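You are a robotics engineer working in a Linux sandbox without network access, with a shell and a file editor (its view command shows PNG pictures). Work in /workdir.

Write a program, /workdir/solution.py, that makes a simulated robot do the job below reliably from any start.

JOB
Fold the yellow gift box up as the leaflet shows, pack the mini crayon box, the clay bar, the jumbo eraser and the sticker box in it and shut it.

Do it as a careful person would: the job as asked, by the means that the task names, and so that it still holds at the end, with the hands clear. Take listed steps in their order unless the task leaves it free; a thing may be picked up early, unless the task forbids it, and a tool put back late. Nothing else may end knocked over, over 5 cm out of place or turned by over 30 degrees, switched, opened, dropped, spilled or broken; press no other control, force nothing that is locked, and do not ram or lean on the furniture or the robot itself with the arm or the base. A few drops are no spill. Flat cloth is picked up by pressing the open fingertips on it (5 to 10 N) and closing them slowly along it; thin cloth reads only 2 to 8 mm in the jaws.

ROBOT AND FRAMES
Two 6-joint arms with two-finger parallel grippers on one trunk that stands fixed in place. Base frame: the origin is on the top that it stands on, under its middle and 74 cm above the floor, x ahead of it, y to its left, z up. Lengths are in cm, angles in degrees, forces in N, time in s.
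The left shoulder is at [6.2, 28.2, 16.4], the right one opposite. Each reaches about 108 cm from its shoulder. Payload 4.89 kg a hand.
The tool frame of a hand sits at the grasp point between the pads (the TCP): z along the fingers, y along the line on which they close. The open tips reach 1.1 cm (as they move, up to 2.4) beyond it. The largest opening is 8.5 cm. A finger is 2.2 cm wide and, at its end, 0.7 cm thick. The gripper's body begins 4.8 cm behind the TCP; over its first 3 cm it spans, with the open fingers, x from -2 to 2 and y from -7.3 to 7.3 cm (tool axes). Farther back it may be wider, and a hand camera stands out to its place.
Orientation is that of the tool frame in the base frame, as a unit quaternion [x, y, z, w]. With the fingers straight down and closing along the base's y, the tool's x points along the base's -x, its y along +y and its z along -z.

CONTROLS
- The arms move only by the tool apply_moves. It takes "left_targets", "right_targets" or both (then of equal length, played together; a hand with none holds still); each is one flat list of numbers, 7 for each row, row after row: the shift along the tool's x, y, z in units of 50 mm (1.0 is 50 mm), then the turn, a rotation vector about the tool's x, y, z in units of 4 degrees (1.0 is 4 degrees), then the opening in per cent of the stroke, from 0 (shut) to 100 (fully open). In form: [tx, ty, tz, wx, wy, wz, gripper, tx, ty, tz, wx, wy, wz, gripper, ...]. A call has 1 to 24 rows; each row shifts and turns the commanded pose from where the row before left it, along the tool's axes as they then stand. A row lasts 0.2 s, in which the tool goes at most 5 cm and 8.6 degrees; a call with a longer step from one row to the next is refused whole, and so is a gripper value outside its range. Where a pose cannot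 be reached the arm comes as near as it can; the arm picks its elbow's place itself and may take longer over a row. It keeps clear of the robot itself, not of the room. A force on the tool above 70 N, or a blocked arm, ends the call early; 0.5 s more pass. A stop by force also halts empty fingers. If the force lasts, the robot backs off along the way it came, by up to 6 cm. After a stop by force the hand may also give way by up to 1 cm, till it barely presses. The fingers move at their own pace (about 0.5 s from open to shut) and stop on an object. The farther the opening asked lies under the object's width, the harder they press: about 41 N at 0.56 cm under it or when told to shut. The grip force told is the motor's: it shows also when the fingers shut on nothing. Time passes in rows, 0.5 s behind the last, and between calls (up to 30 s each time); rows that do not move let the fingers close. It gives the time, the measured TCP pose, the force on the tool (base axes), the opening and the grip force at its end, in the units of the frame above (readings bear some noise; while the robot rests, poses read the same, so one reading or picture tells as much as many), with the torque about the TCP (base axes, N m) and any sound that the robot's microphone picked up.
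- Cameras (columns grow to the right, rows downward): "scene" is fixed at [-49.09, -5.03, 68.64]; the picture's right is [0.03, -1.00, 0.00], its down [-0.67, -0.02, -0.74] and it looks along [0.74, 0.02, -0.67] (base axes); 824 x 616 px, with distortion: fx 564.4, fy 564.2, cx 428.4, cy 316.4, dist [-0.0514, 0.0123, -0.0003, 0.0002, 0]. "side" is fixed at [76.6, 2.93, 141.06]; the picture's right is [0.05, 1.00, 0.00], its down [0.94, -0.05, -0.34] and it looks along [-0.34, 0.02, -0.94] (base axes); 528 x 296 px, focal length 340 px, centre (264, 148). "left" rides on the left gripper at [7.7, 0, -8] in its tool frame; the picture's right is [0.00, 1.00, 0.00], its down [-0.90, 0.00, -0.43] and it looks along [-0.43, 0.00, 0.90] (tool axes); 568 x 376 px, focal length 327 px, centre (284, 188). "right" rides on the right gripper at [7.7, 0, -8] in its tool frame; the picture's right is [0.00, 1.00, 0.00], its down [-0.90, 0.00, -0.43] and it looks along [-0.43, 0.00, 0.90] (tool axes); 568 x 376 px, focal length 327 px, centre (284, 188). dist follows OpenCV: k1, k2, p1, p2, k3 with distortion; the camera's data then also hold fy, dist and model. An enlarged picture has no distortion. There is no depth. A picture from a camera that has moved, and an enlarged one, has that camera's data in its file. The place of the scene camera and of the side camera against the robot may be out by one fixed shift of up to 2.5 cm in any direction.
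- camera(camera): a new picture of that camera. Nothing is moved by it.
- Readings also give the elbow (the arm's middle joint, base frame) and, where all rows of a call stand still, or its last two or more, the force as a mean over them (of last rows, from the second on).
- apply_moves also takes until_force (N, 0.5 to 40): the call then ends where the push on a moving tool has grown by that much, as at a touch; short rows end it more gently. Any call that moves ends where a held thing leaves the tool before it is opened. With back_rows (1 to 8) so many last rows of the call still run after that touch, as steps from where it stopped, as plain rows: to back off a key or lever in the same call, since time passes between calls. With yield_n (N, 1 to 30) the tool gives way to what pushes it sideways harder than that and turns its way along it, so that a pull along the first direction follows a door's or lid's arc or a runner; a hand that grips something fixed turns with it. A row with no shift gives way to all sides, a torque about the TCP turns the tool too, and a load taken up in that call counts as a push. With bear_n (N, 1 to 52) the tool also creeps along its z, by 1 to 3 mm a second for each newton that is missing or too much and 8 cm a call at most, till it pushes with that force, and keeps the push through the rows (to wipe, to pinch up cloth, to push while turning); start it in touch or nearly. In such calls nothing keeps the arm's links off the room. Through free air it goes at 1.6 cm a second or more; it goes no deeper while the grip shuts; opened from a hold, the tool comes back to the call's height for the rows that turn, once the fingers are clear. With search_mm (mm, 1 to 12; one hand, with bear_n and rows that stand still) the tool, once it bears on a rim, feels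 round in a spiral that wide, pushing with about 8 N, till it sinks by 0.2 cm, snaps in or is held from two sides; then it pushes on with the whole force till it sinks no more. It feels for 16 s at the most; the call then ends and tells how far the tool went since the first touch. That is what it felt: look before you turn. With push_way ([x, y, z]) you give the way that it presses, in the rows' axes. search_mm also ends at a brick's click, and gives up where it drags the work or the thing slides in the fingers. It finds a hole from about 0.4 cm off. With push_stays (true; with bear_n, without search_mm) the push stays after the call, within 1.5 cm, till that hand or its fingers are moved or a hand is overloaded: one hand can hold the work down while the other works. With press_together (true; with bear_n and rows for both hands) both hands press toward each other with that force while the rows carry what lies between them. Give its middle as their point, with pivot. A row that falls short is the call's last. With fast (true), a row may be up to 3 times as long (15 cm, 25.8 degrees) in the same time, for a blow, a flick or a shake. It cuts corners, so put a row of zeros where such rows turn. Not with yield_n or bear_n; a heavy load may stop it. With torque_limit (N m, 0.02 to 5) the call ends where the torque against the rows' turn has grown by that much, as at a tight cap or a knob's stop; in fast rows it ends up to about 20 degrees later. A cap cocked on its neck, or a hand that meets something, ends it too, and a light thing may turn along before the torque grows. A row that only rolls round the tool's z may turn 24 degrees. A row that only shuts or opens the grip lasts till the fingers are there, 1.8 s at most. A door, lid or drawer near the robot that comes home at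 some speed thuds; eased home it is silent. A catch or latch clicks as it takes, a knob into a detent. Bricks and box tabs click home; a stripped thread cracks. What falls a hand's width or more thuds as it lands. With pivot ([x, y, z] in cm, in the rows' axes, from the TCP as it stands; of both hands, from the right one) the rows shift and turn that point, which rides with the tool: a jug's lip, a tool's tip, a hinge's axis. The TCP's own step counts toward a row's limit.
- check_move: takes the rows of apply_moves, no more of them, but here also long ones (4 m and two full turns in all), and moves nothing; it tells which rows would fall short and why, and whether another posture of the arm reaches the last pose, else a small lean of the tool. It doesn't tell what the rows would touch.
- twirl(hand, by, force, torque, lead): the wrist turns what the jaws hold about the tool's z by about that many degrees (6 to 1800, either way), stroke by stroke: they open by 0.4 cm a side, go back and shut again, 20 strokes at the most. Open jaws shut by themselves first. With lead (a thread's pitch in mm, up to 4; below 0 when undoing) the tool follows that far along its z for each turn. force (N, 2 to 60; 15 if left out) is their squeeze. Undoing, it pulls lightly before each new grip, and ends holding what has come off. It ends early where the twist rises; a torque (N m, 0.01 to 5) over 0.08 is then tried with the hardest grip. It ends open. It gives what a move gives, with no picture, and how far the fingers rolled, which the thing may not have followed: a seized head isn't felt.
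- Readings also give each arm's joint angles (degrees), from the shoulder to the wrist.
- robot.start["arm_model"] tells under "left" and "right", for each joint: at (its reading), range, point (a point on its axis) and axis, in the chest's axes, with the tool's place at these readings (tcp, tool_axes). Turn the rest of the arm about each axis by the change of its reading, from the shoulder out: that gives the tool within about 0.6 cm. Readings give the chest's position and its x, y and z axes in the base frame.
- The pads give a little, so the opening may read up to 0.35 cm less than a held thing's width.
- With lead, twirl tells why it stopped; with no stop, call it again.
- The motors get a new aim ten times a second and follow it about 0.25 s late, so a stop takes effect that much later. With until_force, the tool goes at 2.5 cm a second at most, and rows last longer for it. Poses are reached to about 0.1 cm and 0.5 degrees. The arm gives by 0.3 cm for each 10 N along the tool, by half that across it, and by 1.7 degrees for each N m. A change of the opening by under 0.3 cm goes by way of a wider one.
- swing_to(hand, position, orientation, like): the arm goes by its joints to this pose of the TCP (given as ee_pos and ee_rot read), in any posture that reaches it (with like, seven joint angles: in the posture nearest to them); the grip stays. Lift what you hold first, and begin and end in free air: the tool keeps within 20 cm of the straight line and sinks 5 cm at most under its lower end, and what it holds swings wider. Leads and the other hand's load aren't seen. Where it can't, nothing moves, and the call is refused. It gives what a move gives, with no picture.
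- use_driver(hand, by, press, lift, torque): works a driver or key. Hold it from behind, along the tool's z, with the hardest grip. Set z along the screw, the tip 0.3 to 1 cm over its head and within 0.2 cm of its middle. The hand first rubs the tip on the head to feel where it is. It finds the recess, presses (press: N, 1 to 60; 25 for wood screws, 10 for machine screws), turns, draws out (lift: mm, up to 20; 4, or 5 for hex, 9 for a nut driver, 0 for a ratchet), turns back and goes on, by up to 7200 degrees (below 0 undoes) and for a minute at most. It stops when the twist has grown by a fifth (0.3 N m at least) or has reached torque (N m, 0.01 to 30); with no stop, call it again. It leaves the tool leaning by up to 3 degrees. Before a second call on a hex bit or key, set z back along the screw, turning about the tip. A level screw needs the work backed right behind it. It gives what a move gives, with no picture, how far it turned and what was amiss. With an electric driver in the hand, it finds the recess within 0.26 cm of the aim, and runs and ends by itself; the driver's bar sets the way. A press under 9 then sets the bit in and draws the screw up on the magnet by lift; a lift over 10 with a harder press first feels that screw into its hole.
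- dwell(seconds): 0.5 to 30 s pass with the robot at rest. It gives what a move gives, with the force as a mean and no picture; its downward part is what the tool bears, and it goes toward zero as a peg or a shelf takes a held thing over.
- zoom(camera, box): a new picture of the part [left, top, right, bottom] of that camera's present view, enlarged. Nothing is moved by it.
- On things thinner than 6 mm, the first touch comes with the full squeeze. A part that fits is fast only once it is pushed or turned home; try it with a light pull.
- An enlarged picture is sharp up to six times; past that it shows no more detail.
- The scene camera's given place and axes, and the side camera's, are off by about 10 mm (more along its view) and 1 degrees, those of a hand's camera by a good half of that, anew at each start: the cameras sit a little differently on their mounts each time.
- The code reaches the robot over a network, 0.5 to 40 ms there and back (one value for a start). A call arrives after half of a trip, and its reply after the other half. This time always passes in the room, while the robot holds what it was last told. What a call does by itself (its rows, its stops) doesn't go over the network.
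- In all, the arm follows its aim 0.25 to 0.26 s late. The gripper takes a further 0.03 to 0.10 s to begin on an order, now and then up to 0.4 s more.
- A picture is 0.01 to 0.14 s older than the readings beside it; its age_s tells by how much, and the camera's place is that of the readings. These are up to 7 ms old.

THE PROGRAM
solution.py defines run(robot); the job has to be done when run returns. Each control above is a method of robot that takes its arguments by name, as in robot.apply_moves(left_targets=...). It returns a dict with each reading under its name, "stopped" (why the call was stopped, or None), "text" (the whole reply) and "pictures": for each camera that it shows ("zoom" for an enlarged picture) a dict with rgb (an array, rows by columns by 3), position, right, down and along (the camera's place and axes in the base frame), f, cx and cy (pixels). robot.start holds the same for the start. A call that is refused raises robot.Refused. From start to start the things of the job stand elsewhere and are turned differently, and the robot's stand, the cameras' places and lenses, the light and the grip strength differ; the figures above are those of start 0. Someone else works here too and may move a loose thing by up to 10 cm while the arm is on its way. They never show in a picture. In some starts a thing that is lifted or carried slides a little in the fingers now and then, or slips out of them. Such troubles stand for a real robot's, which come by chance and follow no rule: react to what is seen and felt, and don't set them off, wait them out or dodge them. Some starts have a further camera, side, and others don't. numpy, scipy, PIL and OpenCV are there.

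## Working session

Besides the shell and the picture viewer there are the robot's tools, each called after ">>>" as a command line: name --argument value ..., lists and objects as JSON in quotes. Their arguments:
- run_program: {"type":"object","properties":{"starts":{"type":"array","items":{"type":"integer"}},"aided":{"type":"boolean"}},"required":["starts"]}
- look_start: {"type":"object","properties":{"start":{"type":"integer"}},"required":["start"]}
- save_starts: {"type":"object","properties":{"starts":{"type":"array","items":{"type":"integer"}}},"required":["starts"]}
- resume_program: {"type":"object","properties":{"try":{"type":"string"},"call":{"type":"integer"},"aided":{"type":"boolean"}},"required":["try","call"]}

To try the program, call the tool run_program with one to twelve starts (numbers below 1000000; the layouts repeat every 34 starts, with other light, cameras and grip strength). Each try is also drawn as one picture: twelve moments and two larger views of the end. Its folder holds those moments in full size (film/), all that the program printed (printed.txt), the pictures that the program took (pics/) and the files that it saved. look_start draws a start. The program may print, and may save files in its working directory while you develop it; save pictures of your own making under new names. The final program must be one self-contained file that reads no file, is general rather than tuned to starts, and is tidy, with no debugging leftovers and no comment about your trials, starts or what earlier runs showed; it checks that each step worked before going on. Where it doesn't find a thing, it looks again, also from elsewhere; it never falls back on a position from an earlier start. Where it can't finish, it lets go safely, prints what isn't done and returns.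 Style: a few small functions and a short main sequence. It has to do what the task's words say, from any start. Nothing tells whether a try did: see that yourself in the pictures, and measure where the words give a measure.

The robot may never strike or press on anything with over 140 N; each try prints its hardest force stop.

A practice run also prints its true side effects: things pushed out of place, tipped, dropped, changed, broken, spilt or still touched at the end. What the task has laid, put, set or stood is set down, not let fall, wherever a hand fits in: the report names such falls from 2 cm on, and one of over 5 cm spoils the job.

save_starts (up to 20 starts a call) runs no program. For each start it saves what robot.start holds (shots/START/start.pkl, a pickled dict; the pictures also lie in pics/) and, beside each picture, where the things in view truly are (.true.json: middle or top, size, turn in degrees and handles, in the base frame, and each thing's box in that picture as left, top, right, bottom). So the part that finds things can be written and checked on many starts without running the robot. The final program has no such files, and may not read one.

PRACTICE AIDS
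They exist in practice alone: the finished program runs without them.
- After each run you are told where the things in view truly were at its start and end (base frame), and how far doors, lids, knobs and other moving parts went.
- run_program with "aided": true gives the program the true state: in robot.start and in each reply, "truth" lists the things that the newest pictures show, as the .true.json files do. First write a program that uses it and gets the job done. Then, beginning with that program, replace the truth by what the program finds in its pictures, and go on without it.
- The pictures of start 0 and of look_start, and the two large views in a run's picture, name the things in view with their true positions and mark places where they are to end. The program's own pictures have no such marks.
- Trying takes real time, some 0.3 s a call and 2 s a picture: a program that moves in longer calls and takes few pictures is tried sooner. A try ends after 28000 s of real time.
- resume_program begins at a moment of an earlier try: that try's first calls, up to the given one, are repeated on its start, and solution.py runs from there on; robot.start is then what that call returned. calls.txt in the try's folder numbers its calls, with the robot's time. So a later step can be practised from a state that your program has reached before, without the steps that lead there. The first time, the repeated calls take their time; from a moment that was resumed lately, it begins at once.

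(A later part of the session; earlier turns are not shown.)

View /workdir/pics/sheet0.png

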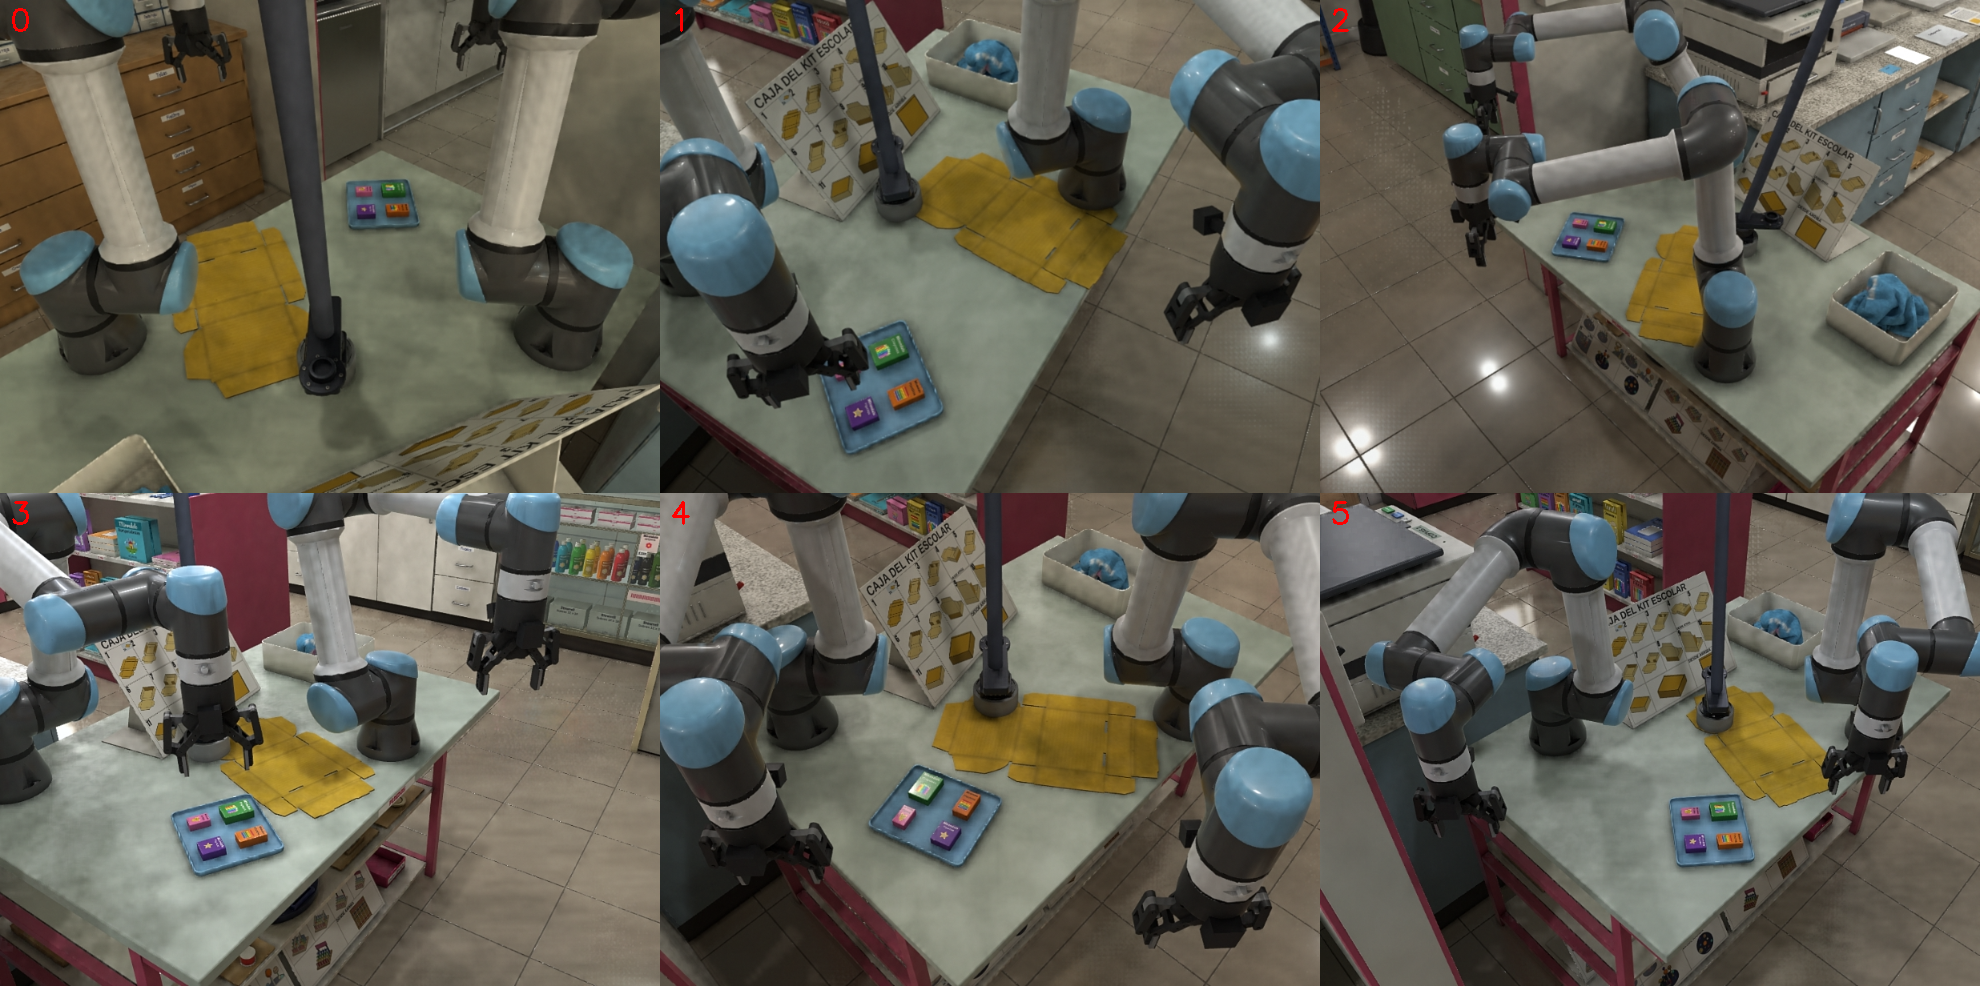

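View /workdir/pics/sheet6.png

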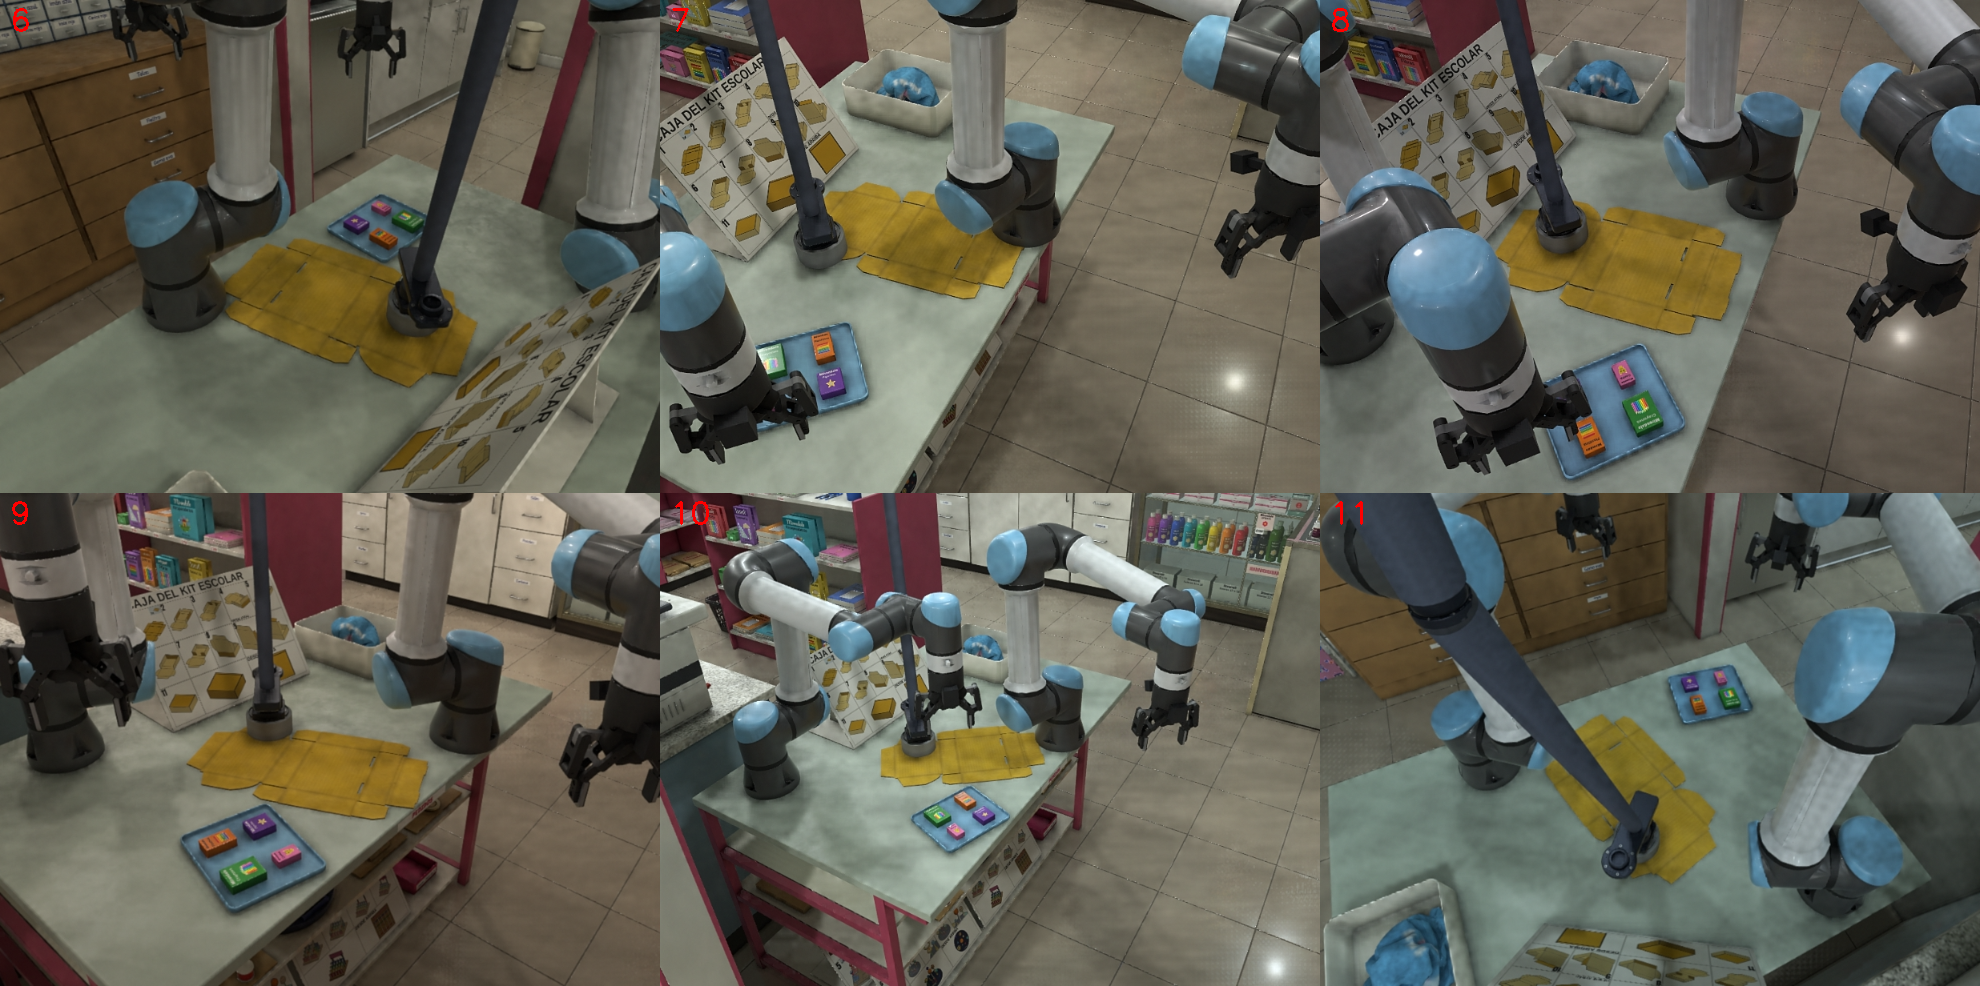

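```bash
cd /workdir; cat > solution.py <<'E'
import cv2
def run(robot):
    for t in robot.start.get('truth',[]): print(t)
    for i,b in enumerate([[100,0,360,280],[110,100,230,200],[180,40,300,140],[150,150,270,250],[230,100,350,200],[310,170,600,380]]):
        r=robot.zoom(camera='scene',box=b)
        print(r['text'])
E
```

```text
(no output)
```

>>> run_program --starts '[1]' --aided true

```text
start 1: the program ran to its end; ended at 0 s after 6 calls; force stops 0; side effects: none; picture: runs/004_start1/film.png
truly, at the start (base frame, cm): yellow gift box middle [13.9, 26.8, 0.2], turned 130.0 degrees; mini crayon box middle [36.3, -7.2, 1.3], turned 11.0 degrees; yellow gift box inside top [13.8, 26.7, 0.3], turned 130.0 degrees; clay bar middle [45.1, -5.4, 1.3], turned 11.0 degrees; jumbo eraser middle [37.7, -14.7, 1.2], turned 11.0 degrees; sticker box middle [46.6, -13.0, 1.3], turned 11.0 degrees; blue goods tray middle [41.4, -9.9, 0.6], turned 11.0 degrees
truly, at the end (base frame, cm): yellow gift box middle [13.9, 26.8, 0.2], turned 130.0 degrees; mini crayon box middle [36.3, -7.2, 1.3], turned 11.0 degrees; yellow gift box inside top [13.8, 26.7, 0.3], turned 130.0 degrees; clay bar middle [45.1, -5.4, 1.3], turned 11.0 degrees; jumbo eraser middle [37.7, -14.7, 1.2], turned 11.0 degrees; sticker box middle [46.6, -13.0, 1.3], turned 11.0 degrees; blue goods tray middle [41.4, -9.9, 0.6], turned 11.0 degrees
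{'name': 'yellow gift box', 'centre': [13.9, 26.8, 0.2], 'size': [17.3, 14.3, 0.3], 'yaw': 130.0, 'tilt': 0, 'foot_top_z': [0.0, 0.3]}
{'name': 'mini crayon box', 'centre': [36.3, -7.2, 1.3], 'size': [4.5, 6.0, 1.8], 'yaw': 11.0, 'tilt': 0, 'foot_top_z': [0.4, 2.2]}
{'name': 'yellow gift box inside', 'top': [13.8, 26.7, 0.3], 'size': [14.6, 10.6], 'yaw': 130.0}
{'name': 'clay bar', 'centre': [45.1, -5.4, 1.3], 'size': [3.2, 5.5, 1.8], 'yaw': 11.0, 'tilt': 0, 'foot_top_z': [0.4, 2.2]}
{'name': 'jumbo eraser', 'centre': [37.7, -14.7, 1.2], 'size': [2.6, 4.2, 1.6], 'yaw': 11.0, 'tilt': 0, 'foot_top_z': [0.4, 2.0]}
{'name': 'sticker box', 'centre': [46.6, -13.0, 1.3], 'size': [4.0, 4.5, 1.7], 'yaw': 11.0, 'tilt': 0, 'foot_top_z': [0.4, 2.1]}
{'name': 'blue goods tray', 'centre': [41.4, -9.9, 0.6], 'size': [20.0, 17.0, 1.2], 'yaw': 11.0, 'tilt': 0, 'foot_top_z': [0.0, 1.2]}
2.14 times; it has an f, cx and cy of its own
5.98 times; it has an f, cx and cy of its own
5.96 times; it has an f, cx and cy of its own
6.04 times; it has an f, cx and cy of its own
6.04 times; it has an f, cx and cy of its own
2.83 times; it has an f, cx and cy of its own
```

```bash
cd /workdir; ls -R runs/004_start1; cat runs/004_start1/calls.txt
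```

```text
runs/004_start1:
calls.txt
film
film.png
pics
printed.txt
solution.py

runs/004_start1/film:
00_0s.png
01_0s.png
02_0s.png
03_0s.png
04_0s.png
05_0s.png
06_0s.png
07_0s.png
08_0s.png
09_0s.png
10_0s.png
11_0s.png

runs/004_start1/pics:
000_left.json
000_left.png
000_right.json
000_right.png
000_scene.json
000_scene.png
000_side.json
000_side.png
001_zoom.json
001_zoom.png
002_zoom.json
002_zoom.png
003_zoom.json
003_zoom.png
004_zoom.json
004_zoom.png
005_zoom.json
005_zoom.png
006_zoom.json
006_zoom.png
1 0.1 s zoom
2 0.1 s zoom
3 0.1 s zoom
4 0.1 s zoom
5 0.2 s zoom
6 0.2 s zoom
```

View /workdir/runs/004_start1/pics/001_zoom.png

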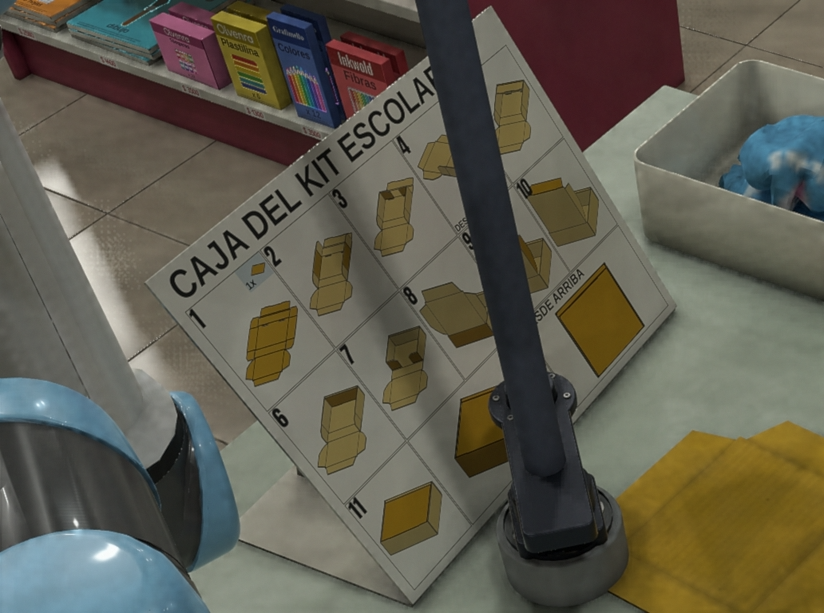

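View /workdir/runs/004_start1/pics/006_zoom.png

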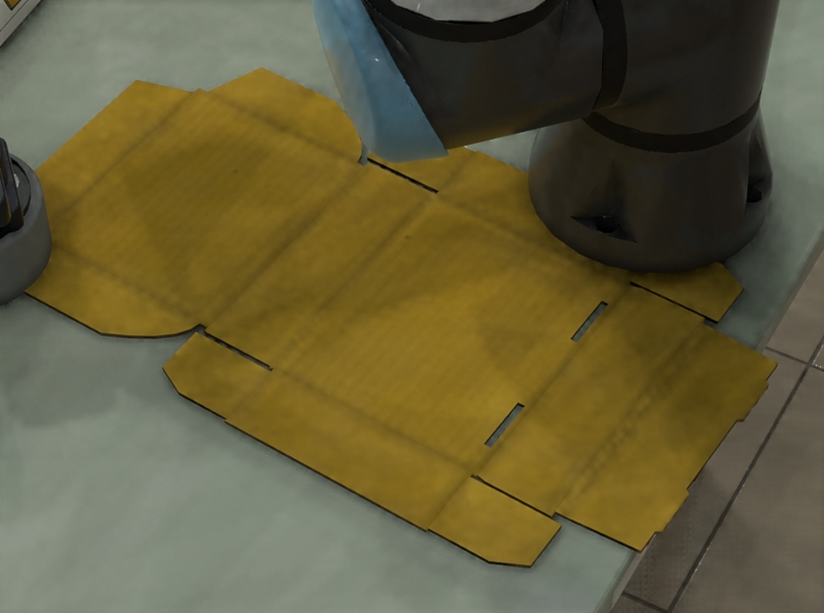

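View /workdir/runs/004_start1/film.png

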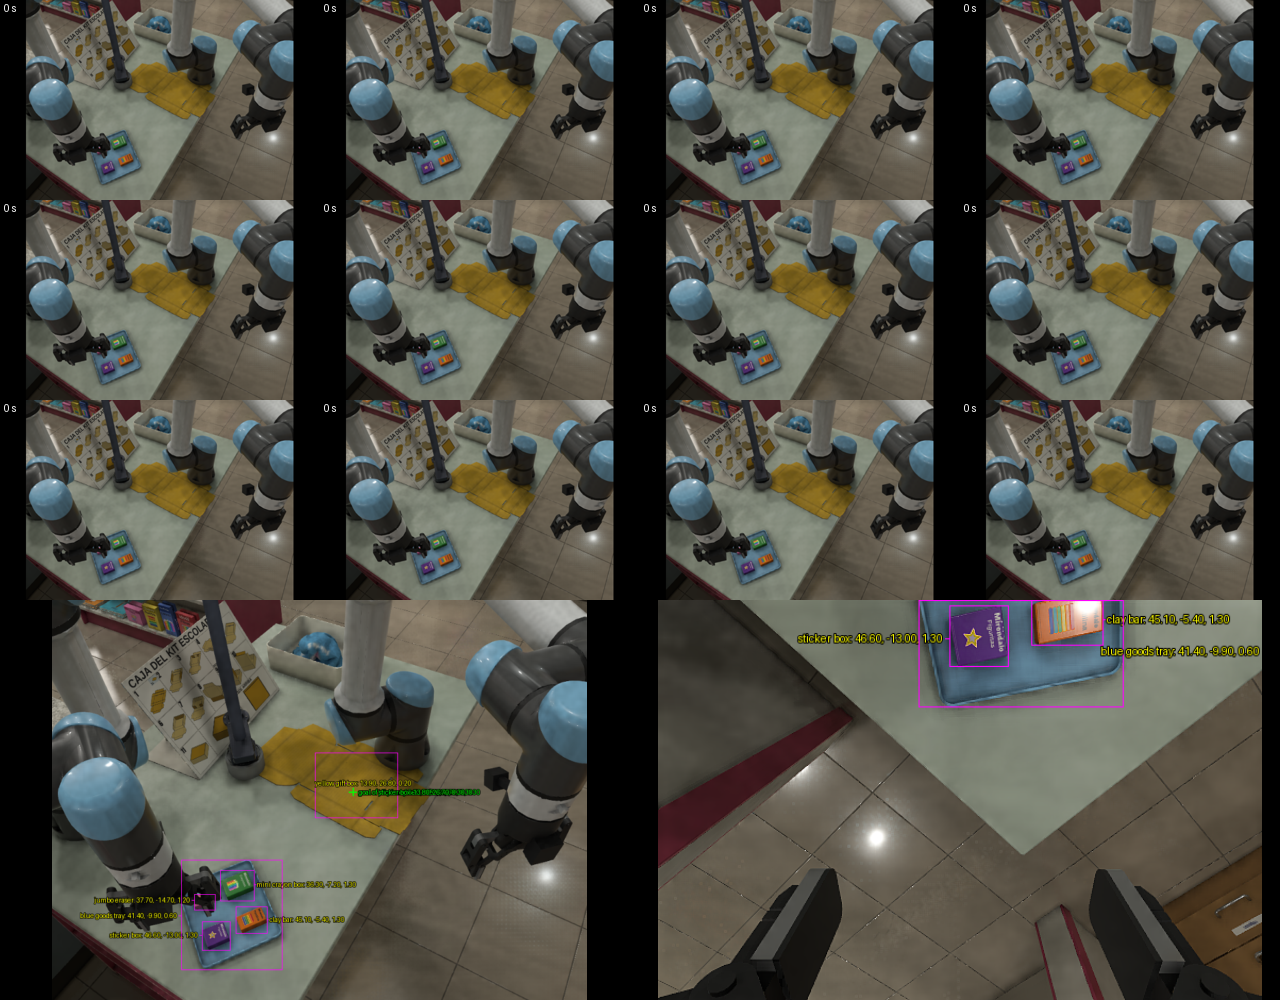

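```bash
cd /workdir; cat > solution.py <<'E'
import cv2, numpy as np
def run(robot):
    p=robot.start['pictures']['scene']['position']
    if abs(p[0]-115.5)<1: B=[155,90,395,305]
    elif abs(p[0]-98.13)<1: B=[215,15,450,275]
    else: B=[500,145,700,325]
    x0,y0,x1,y1=B
    mx,my=(x0+x1)//2,(y0+y1)//2
    for b in [B,[x0,y0,mx+15,my+10],[mx-15,y0,x1,my+10],[x0,my-20,mx+15,y1],[mx-15,my-20,x1,y1]]:
        r=robot.zoom(camera='scene',box=b)
E
```

```text
(no output)
```

>>> run_program --starts '[9,4,2]' --aided true

```text
start 9: the program ran to its end; ended at 0 s after 5 calls; force stops 0; side effects: none; picture: runs/005_start9/film.png
truly, at the start (base frame, cm): yellow gift box middle [16.8, 12.9, 0.2], turned 159.0 degrees; mini crayon box middle [46.3, -3.7, 1.3], turned -150.0 degrees; yellow gift box inside top [16.7, 12.8, 0.3], turned 159.0 degrees; clay bar middle [38.4, -8.2, 1.3], turned -150.0 degrees; jumbo eraser middle [42.5, 3.0, 1.2], turned -150.0 degrees; sticker box middle [34.6, -1.5, 1.3], turned -150.0 degrees; blue goods tray middle [40.5, -2.7, 0.6], turned -150.0 degrees
truly, at the end (base frame, cm): yellow gift box middle [16.8, 12.9, 0.2], turned 159.0 degrees; mini crayon box middle [46.3, -3.7, 1.3], turned -150.0 degrees; yellow gift box inside top [16.7, 12.8, 0.3], turned 159.0 degrees; clay bar middle [38.4, -8.2, 1.3], turned -150.0 degrees; jumbo eraser middle [42.5, 3.0, 1.2], turned -150.0 degrees; sticker box middle [34.6, -1.5, 1.3], turned -150.0 degrees; blue goods tray middle [40.5, -2.7, 0.6], turned -150.0 degrees

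start 4: the program ran to its end; ended at 0 s after 5 calls; force stops 0; side effects: none; picture: runs/005_start4/film.png
truly, at the start (base frame, cm): yellow gift box middle [12.1, 16.3, 0.2], turned 169.0 degrees; mini crayon box middle [25.4, -14.0, 1.3], turned 62.0 degrees; yellow gift box inside top [12.1, 16.2, 0.3], turned 169.0 degrees; clay bar middle [29.7, -6.1, 1.3], turned 62.0 degrees; jumbo eraser middle [32.2, -17.7, 1.2], turned 62.0 degrees; sticker box middle [36.5, -9.8, 1.3], turned 62.0 degrees; blue goods tray middle [30.8, -11.8, 0.6], turned 62.0 degrees
truly, at the end (base frame, cm): yellow gift box middle [12.1, 16.3, 0.2], turned 169.0 degrees; mini crayon box middle [25.4, -14.0, 1.3], turned 62.0 degrees; yellow gift box inside top [12.1, 16.2, 0.3], turned 169.0 degrees; clay bar middle [29.7, -6.1, 1.3], turned 62.0 degrees; jumbo eraser middle [32.2, -17.7, 1.2], turned 62.0 degrees; sticker box middle [36.5, -9.8, 1.3], turned 62.0 degrees; blue goods tray middle [30.8, -11.8, 0.6], turned 62.0 degrees

start 2: the program ran to its end; ended at 0 s after 5 calls; force stops 0; side effects: none; picture: runs/005_start2/film.png
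truly, at the start (base frame, cm): yellow gift box middle [15.7, 20.4, 0.2], turned 168.0 degrees; mini crayon box middle [39.6, -6.3, 1.3], turned 81.0 degrees; yellow gift box inside top [15.7, 20.2, 0.3], turned 168.0 degrees; clay bar middle [41.0, 2.6, 1.3], turned 81.0 degrees; jumbo eraser middle [47.2, -7.5, 1.2], turned 81.0 degrees; sticker box middle [48.6, 1.4, 1.3], turned 81.0 degrees; yellow gift box left front ear middle [28.5, 27.7, 0.2], turned to -0.0 degrees (shut 90.0, open 0.0); blue goods tray middle [44.0, -2.4, 0.6], turned 81.0 degrees
truly, at the end (base frame, cm): yellow gift box middle [15.7, 20.4, 0.2], turned 168.0 degrees; mini crayon box middle [39.6, -6.3, 1.3], turned 81.0 degrees; yellow gift box inside top [15.7, 20.2, 0.3], turned 168.0 degrees; clay bar middle [41.0, 2.6, 1.3], turned 81.0 degrees; jumbo eraser middle [47.2, -7.5, 1.2], turned 81.0 degrees; sticker box middle [48.6, 1.4, 1.3], turned 81.0 degrees; yellow gift box left front ear middle [28.5, 27.7, 0.2], turned to -0.0 degrees (shut 90.0, open 0.0); blue goods tray middle [44.0, -2.4, 0.6], turned 81.0 degrees
truly, parts that move: yellow gift box left front ear turns from 90 (shut) to 0 (open) degrees: -0 at the start, -0 to -0 on the way, -0 at the end
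```

```bash
cd /workdir; cat > leaf.py <<'E'
import cv2,numpy as np
ims=[cv2.imread(f'runs/005_start{s}/pics/001_zoom.png') for s in (9,4,2)]
print([i.shape for i in ims])
H=max(i.shape[0] for i in ims)
cv2.imwrite('pics/leaf.png',np.hstack([cv2.copyMakeBorder(i,0,H-i.shape[0],0,0,0) for i in ims]))
E
python3 leaf.py
```

```text
[(613, 824, 3), (613, 824, 3), (613, 824, 3)]
```

View /workdir/pics/leaf.png

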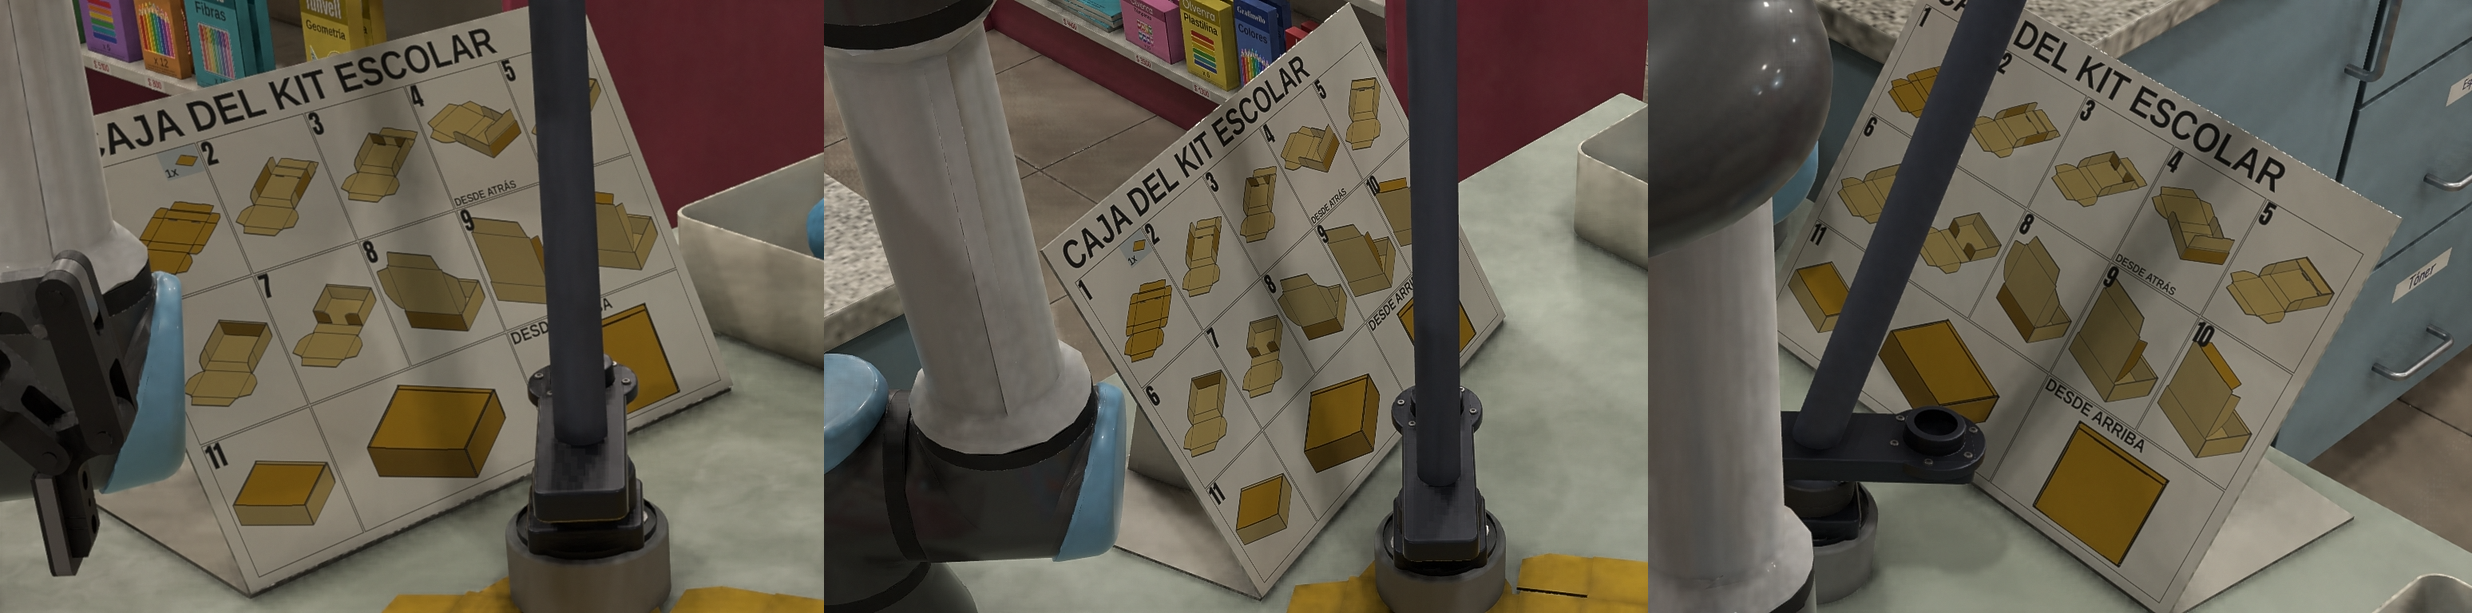

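```bash
cd /workdir; cat > leaf.py <<'E'
import cv2,numpy as np
ims=[cv2.imread(f'runs/005_start{s}/pics/00{k}_zoom.png') for s,k in ((9,2),(2,3),(9,4),(2,5))]
cv2.imwrite('pics/leaf.png',np.vstack([np.hstack(ims[:2]),np.hstack(ims[2:])]))
E
python3 leaf.py
```

```text
(no output)
```

View /workdir/pics/leaf.png

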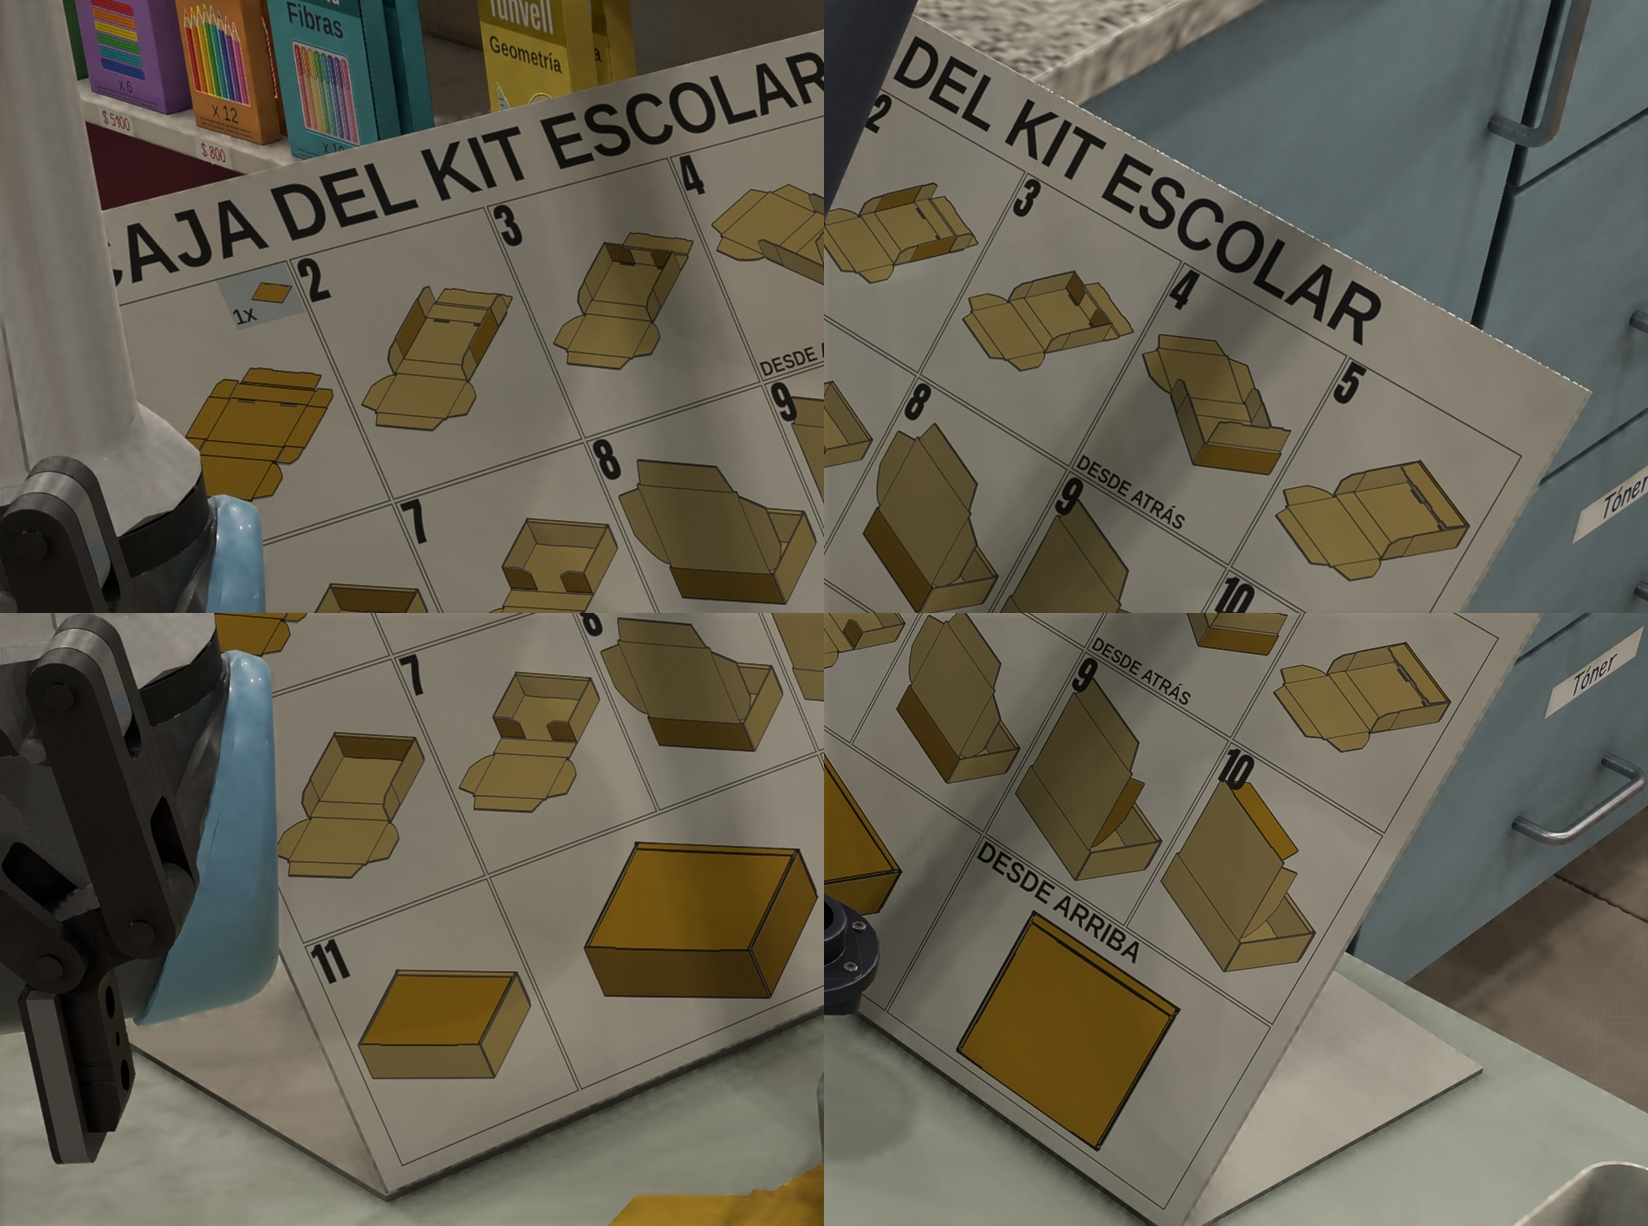

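```bash
cd /workdir; cat > util.py <<'E'
import pickle,json,glob,os,cv2,numpy as np
def load(s):
    d=pickle.load(open(f'shots/{s}/start.pkl','rb'))
    T={}
    for f in glob.glob(f'shots/{s}/pics/*.true.json'):
        for t in json.load(open(f))['things']: T[t['name']]=t
    return d,T
def loadpic(path):
    p=json.load(open(path.replace('.png','.json'))); 
    for k in ('position','right','down','along','dist'):
        if k in p: p[k]=np.array(p[k],float)
    p['rgb']=cv2.imread(path)[:,:,::-1].copy(); return p
def project(p,X):
    d=np.asarray(X,float)-p['position']
    z=d@p['along']; z=np.where(z>1e-3,z,1e-3); x=d@p['right']/z; y=d@p['down']/z
    if p.get('dist') is not None:
        k1,k2,p1,p2,k3=p['dist']; r=np.minimum(x*x+y*y,2); g=1+k1*r+k2*r*r+k3*r**3
        x,y=x*g+2*p1*x*y+p2*(r+2*x*x),y*g+p1*(r+2*y*y)+2*p2*x*y
    return np.stack([p['f']*x+p['cx'],p.get('fy',p['f'])*y+p['cy']],-1)
def ortho(p,c,ang,ur,vr,res,z=0.3):
    """columns: u along ang; rows: -v"""
    a=np.radians(ang); u=np.arange(ur[0],ur[1],1/res); v=np.arange(vr[1],vr[0],-1/res)
    U,V=np.meshgrid(u,v)
    X=np.stack([c[0]+U*np.cos(a)-V*np.sin(a),c[1]+U*np.sin(a)+V*np.cos(a),np.full_like(U,z)],-1)
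    q=project(p,X).astype(np.float32)
    return cv2.remap(p['rgb'],q[...,0]-.5,q[...,1]-.5,cv2.INTER_LINEAR)
E
cat > o1.py <<'E'
from util import *
for k in (0,17):
  ims=[]
  for s in range(k,k+17):
    d,T=load(s); p=d['pictures']
    a=ortho(p['side'],(0,0),0,(-45,85),(-65,75),3,0); b=ortho(p['scene'],(0,0),0,(-45,85),(-65,75),3,0)
    im=np.where((b.sum(2)>0)[...,None],b,a) if p['scene']['position'][2]>80 else np.where((a.sum(2)>0)[...,None],a,b)
    im=im[:,:,::-1].copy()
    for (x,y) in ((0,0),(6,42),(6,-42)): cv2.circle(im,(int((x+45)*3),int((75-y)*3)),15,(0,0,255),1)
    cv2.putText(im,str(s),(10,30),0,1,(0,0,255),2); ims.append(im)
  ims.append(ims[0]*0)
  cv2.imwrite(f'pics/o{k}.png',np.vstack([np.hstack(ims[i:i+6]) for i in (0,6,12)]))
E
python3 o1.py
```

```text
(no output)
```

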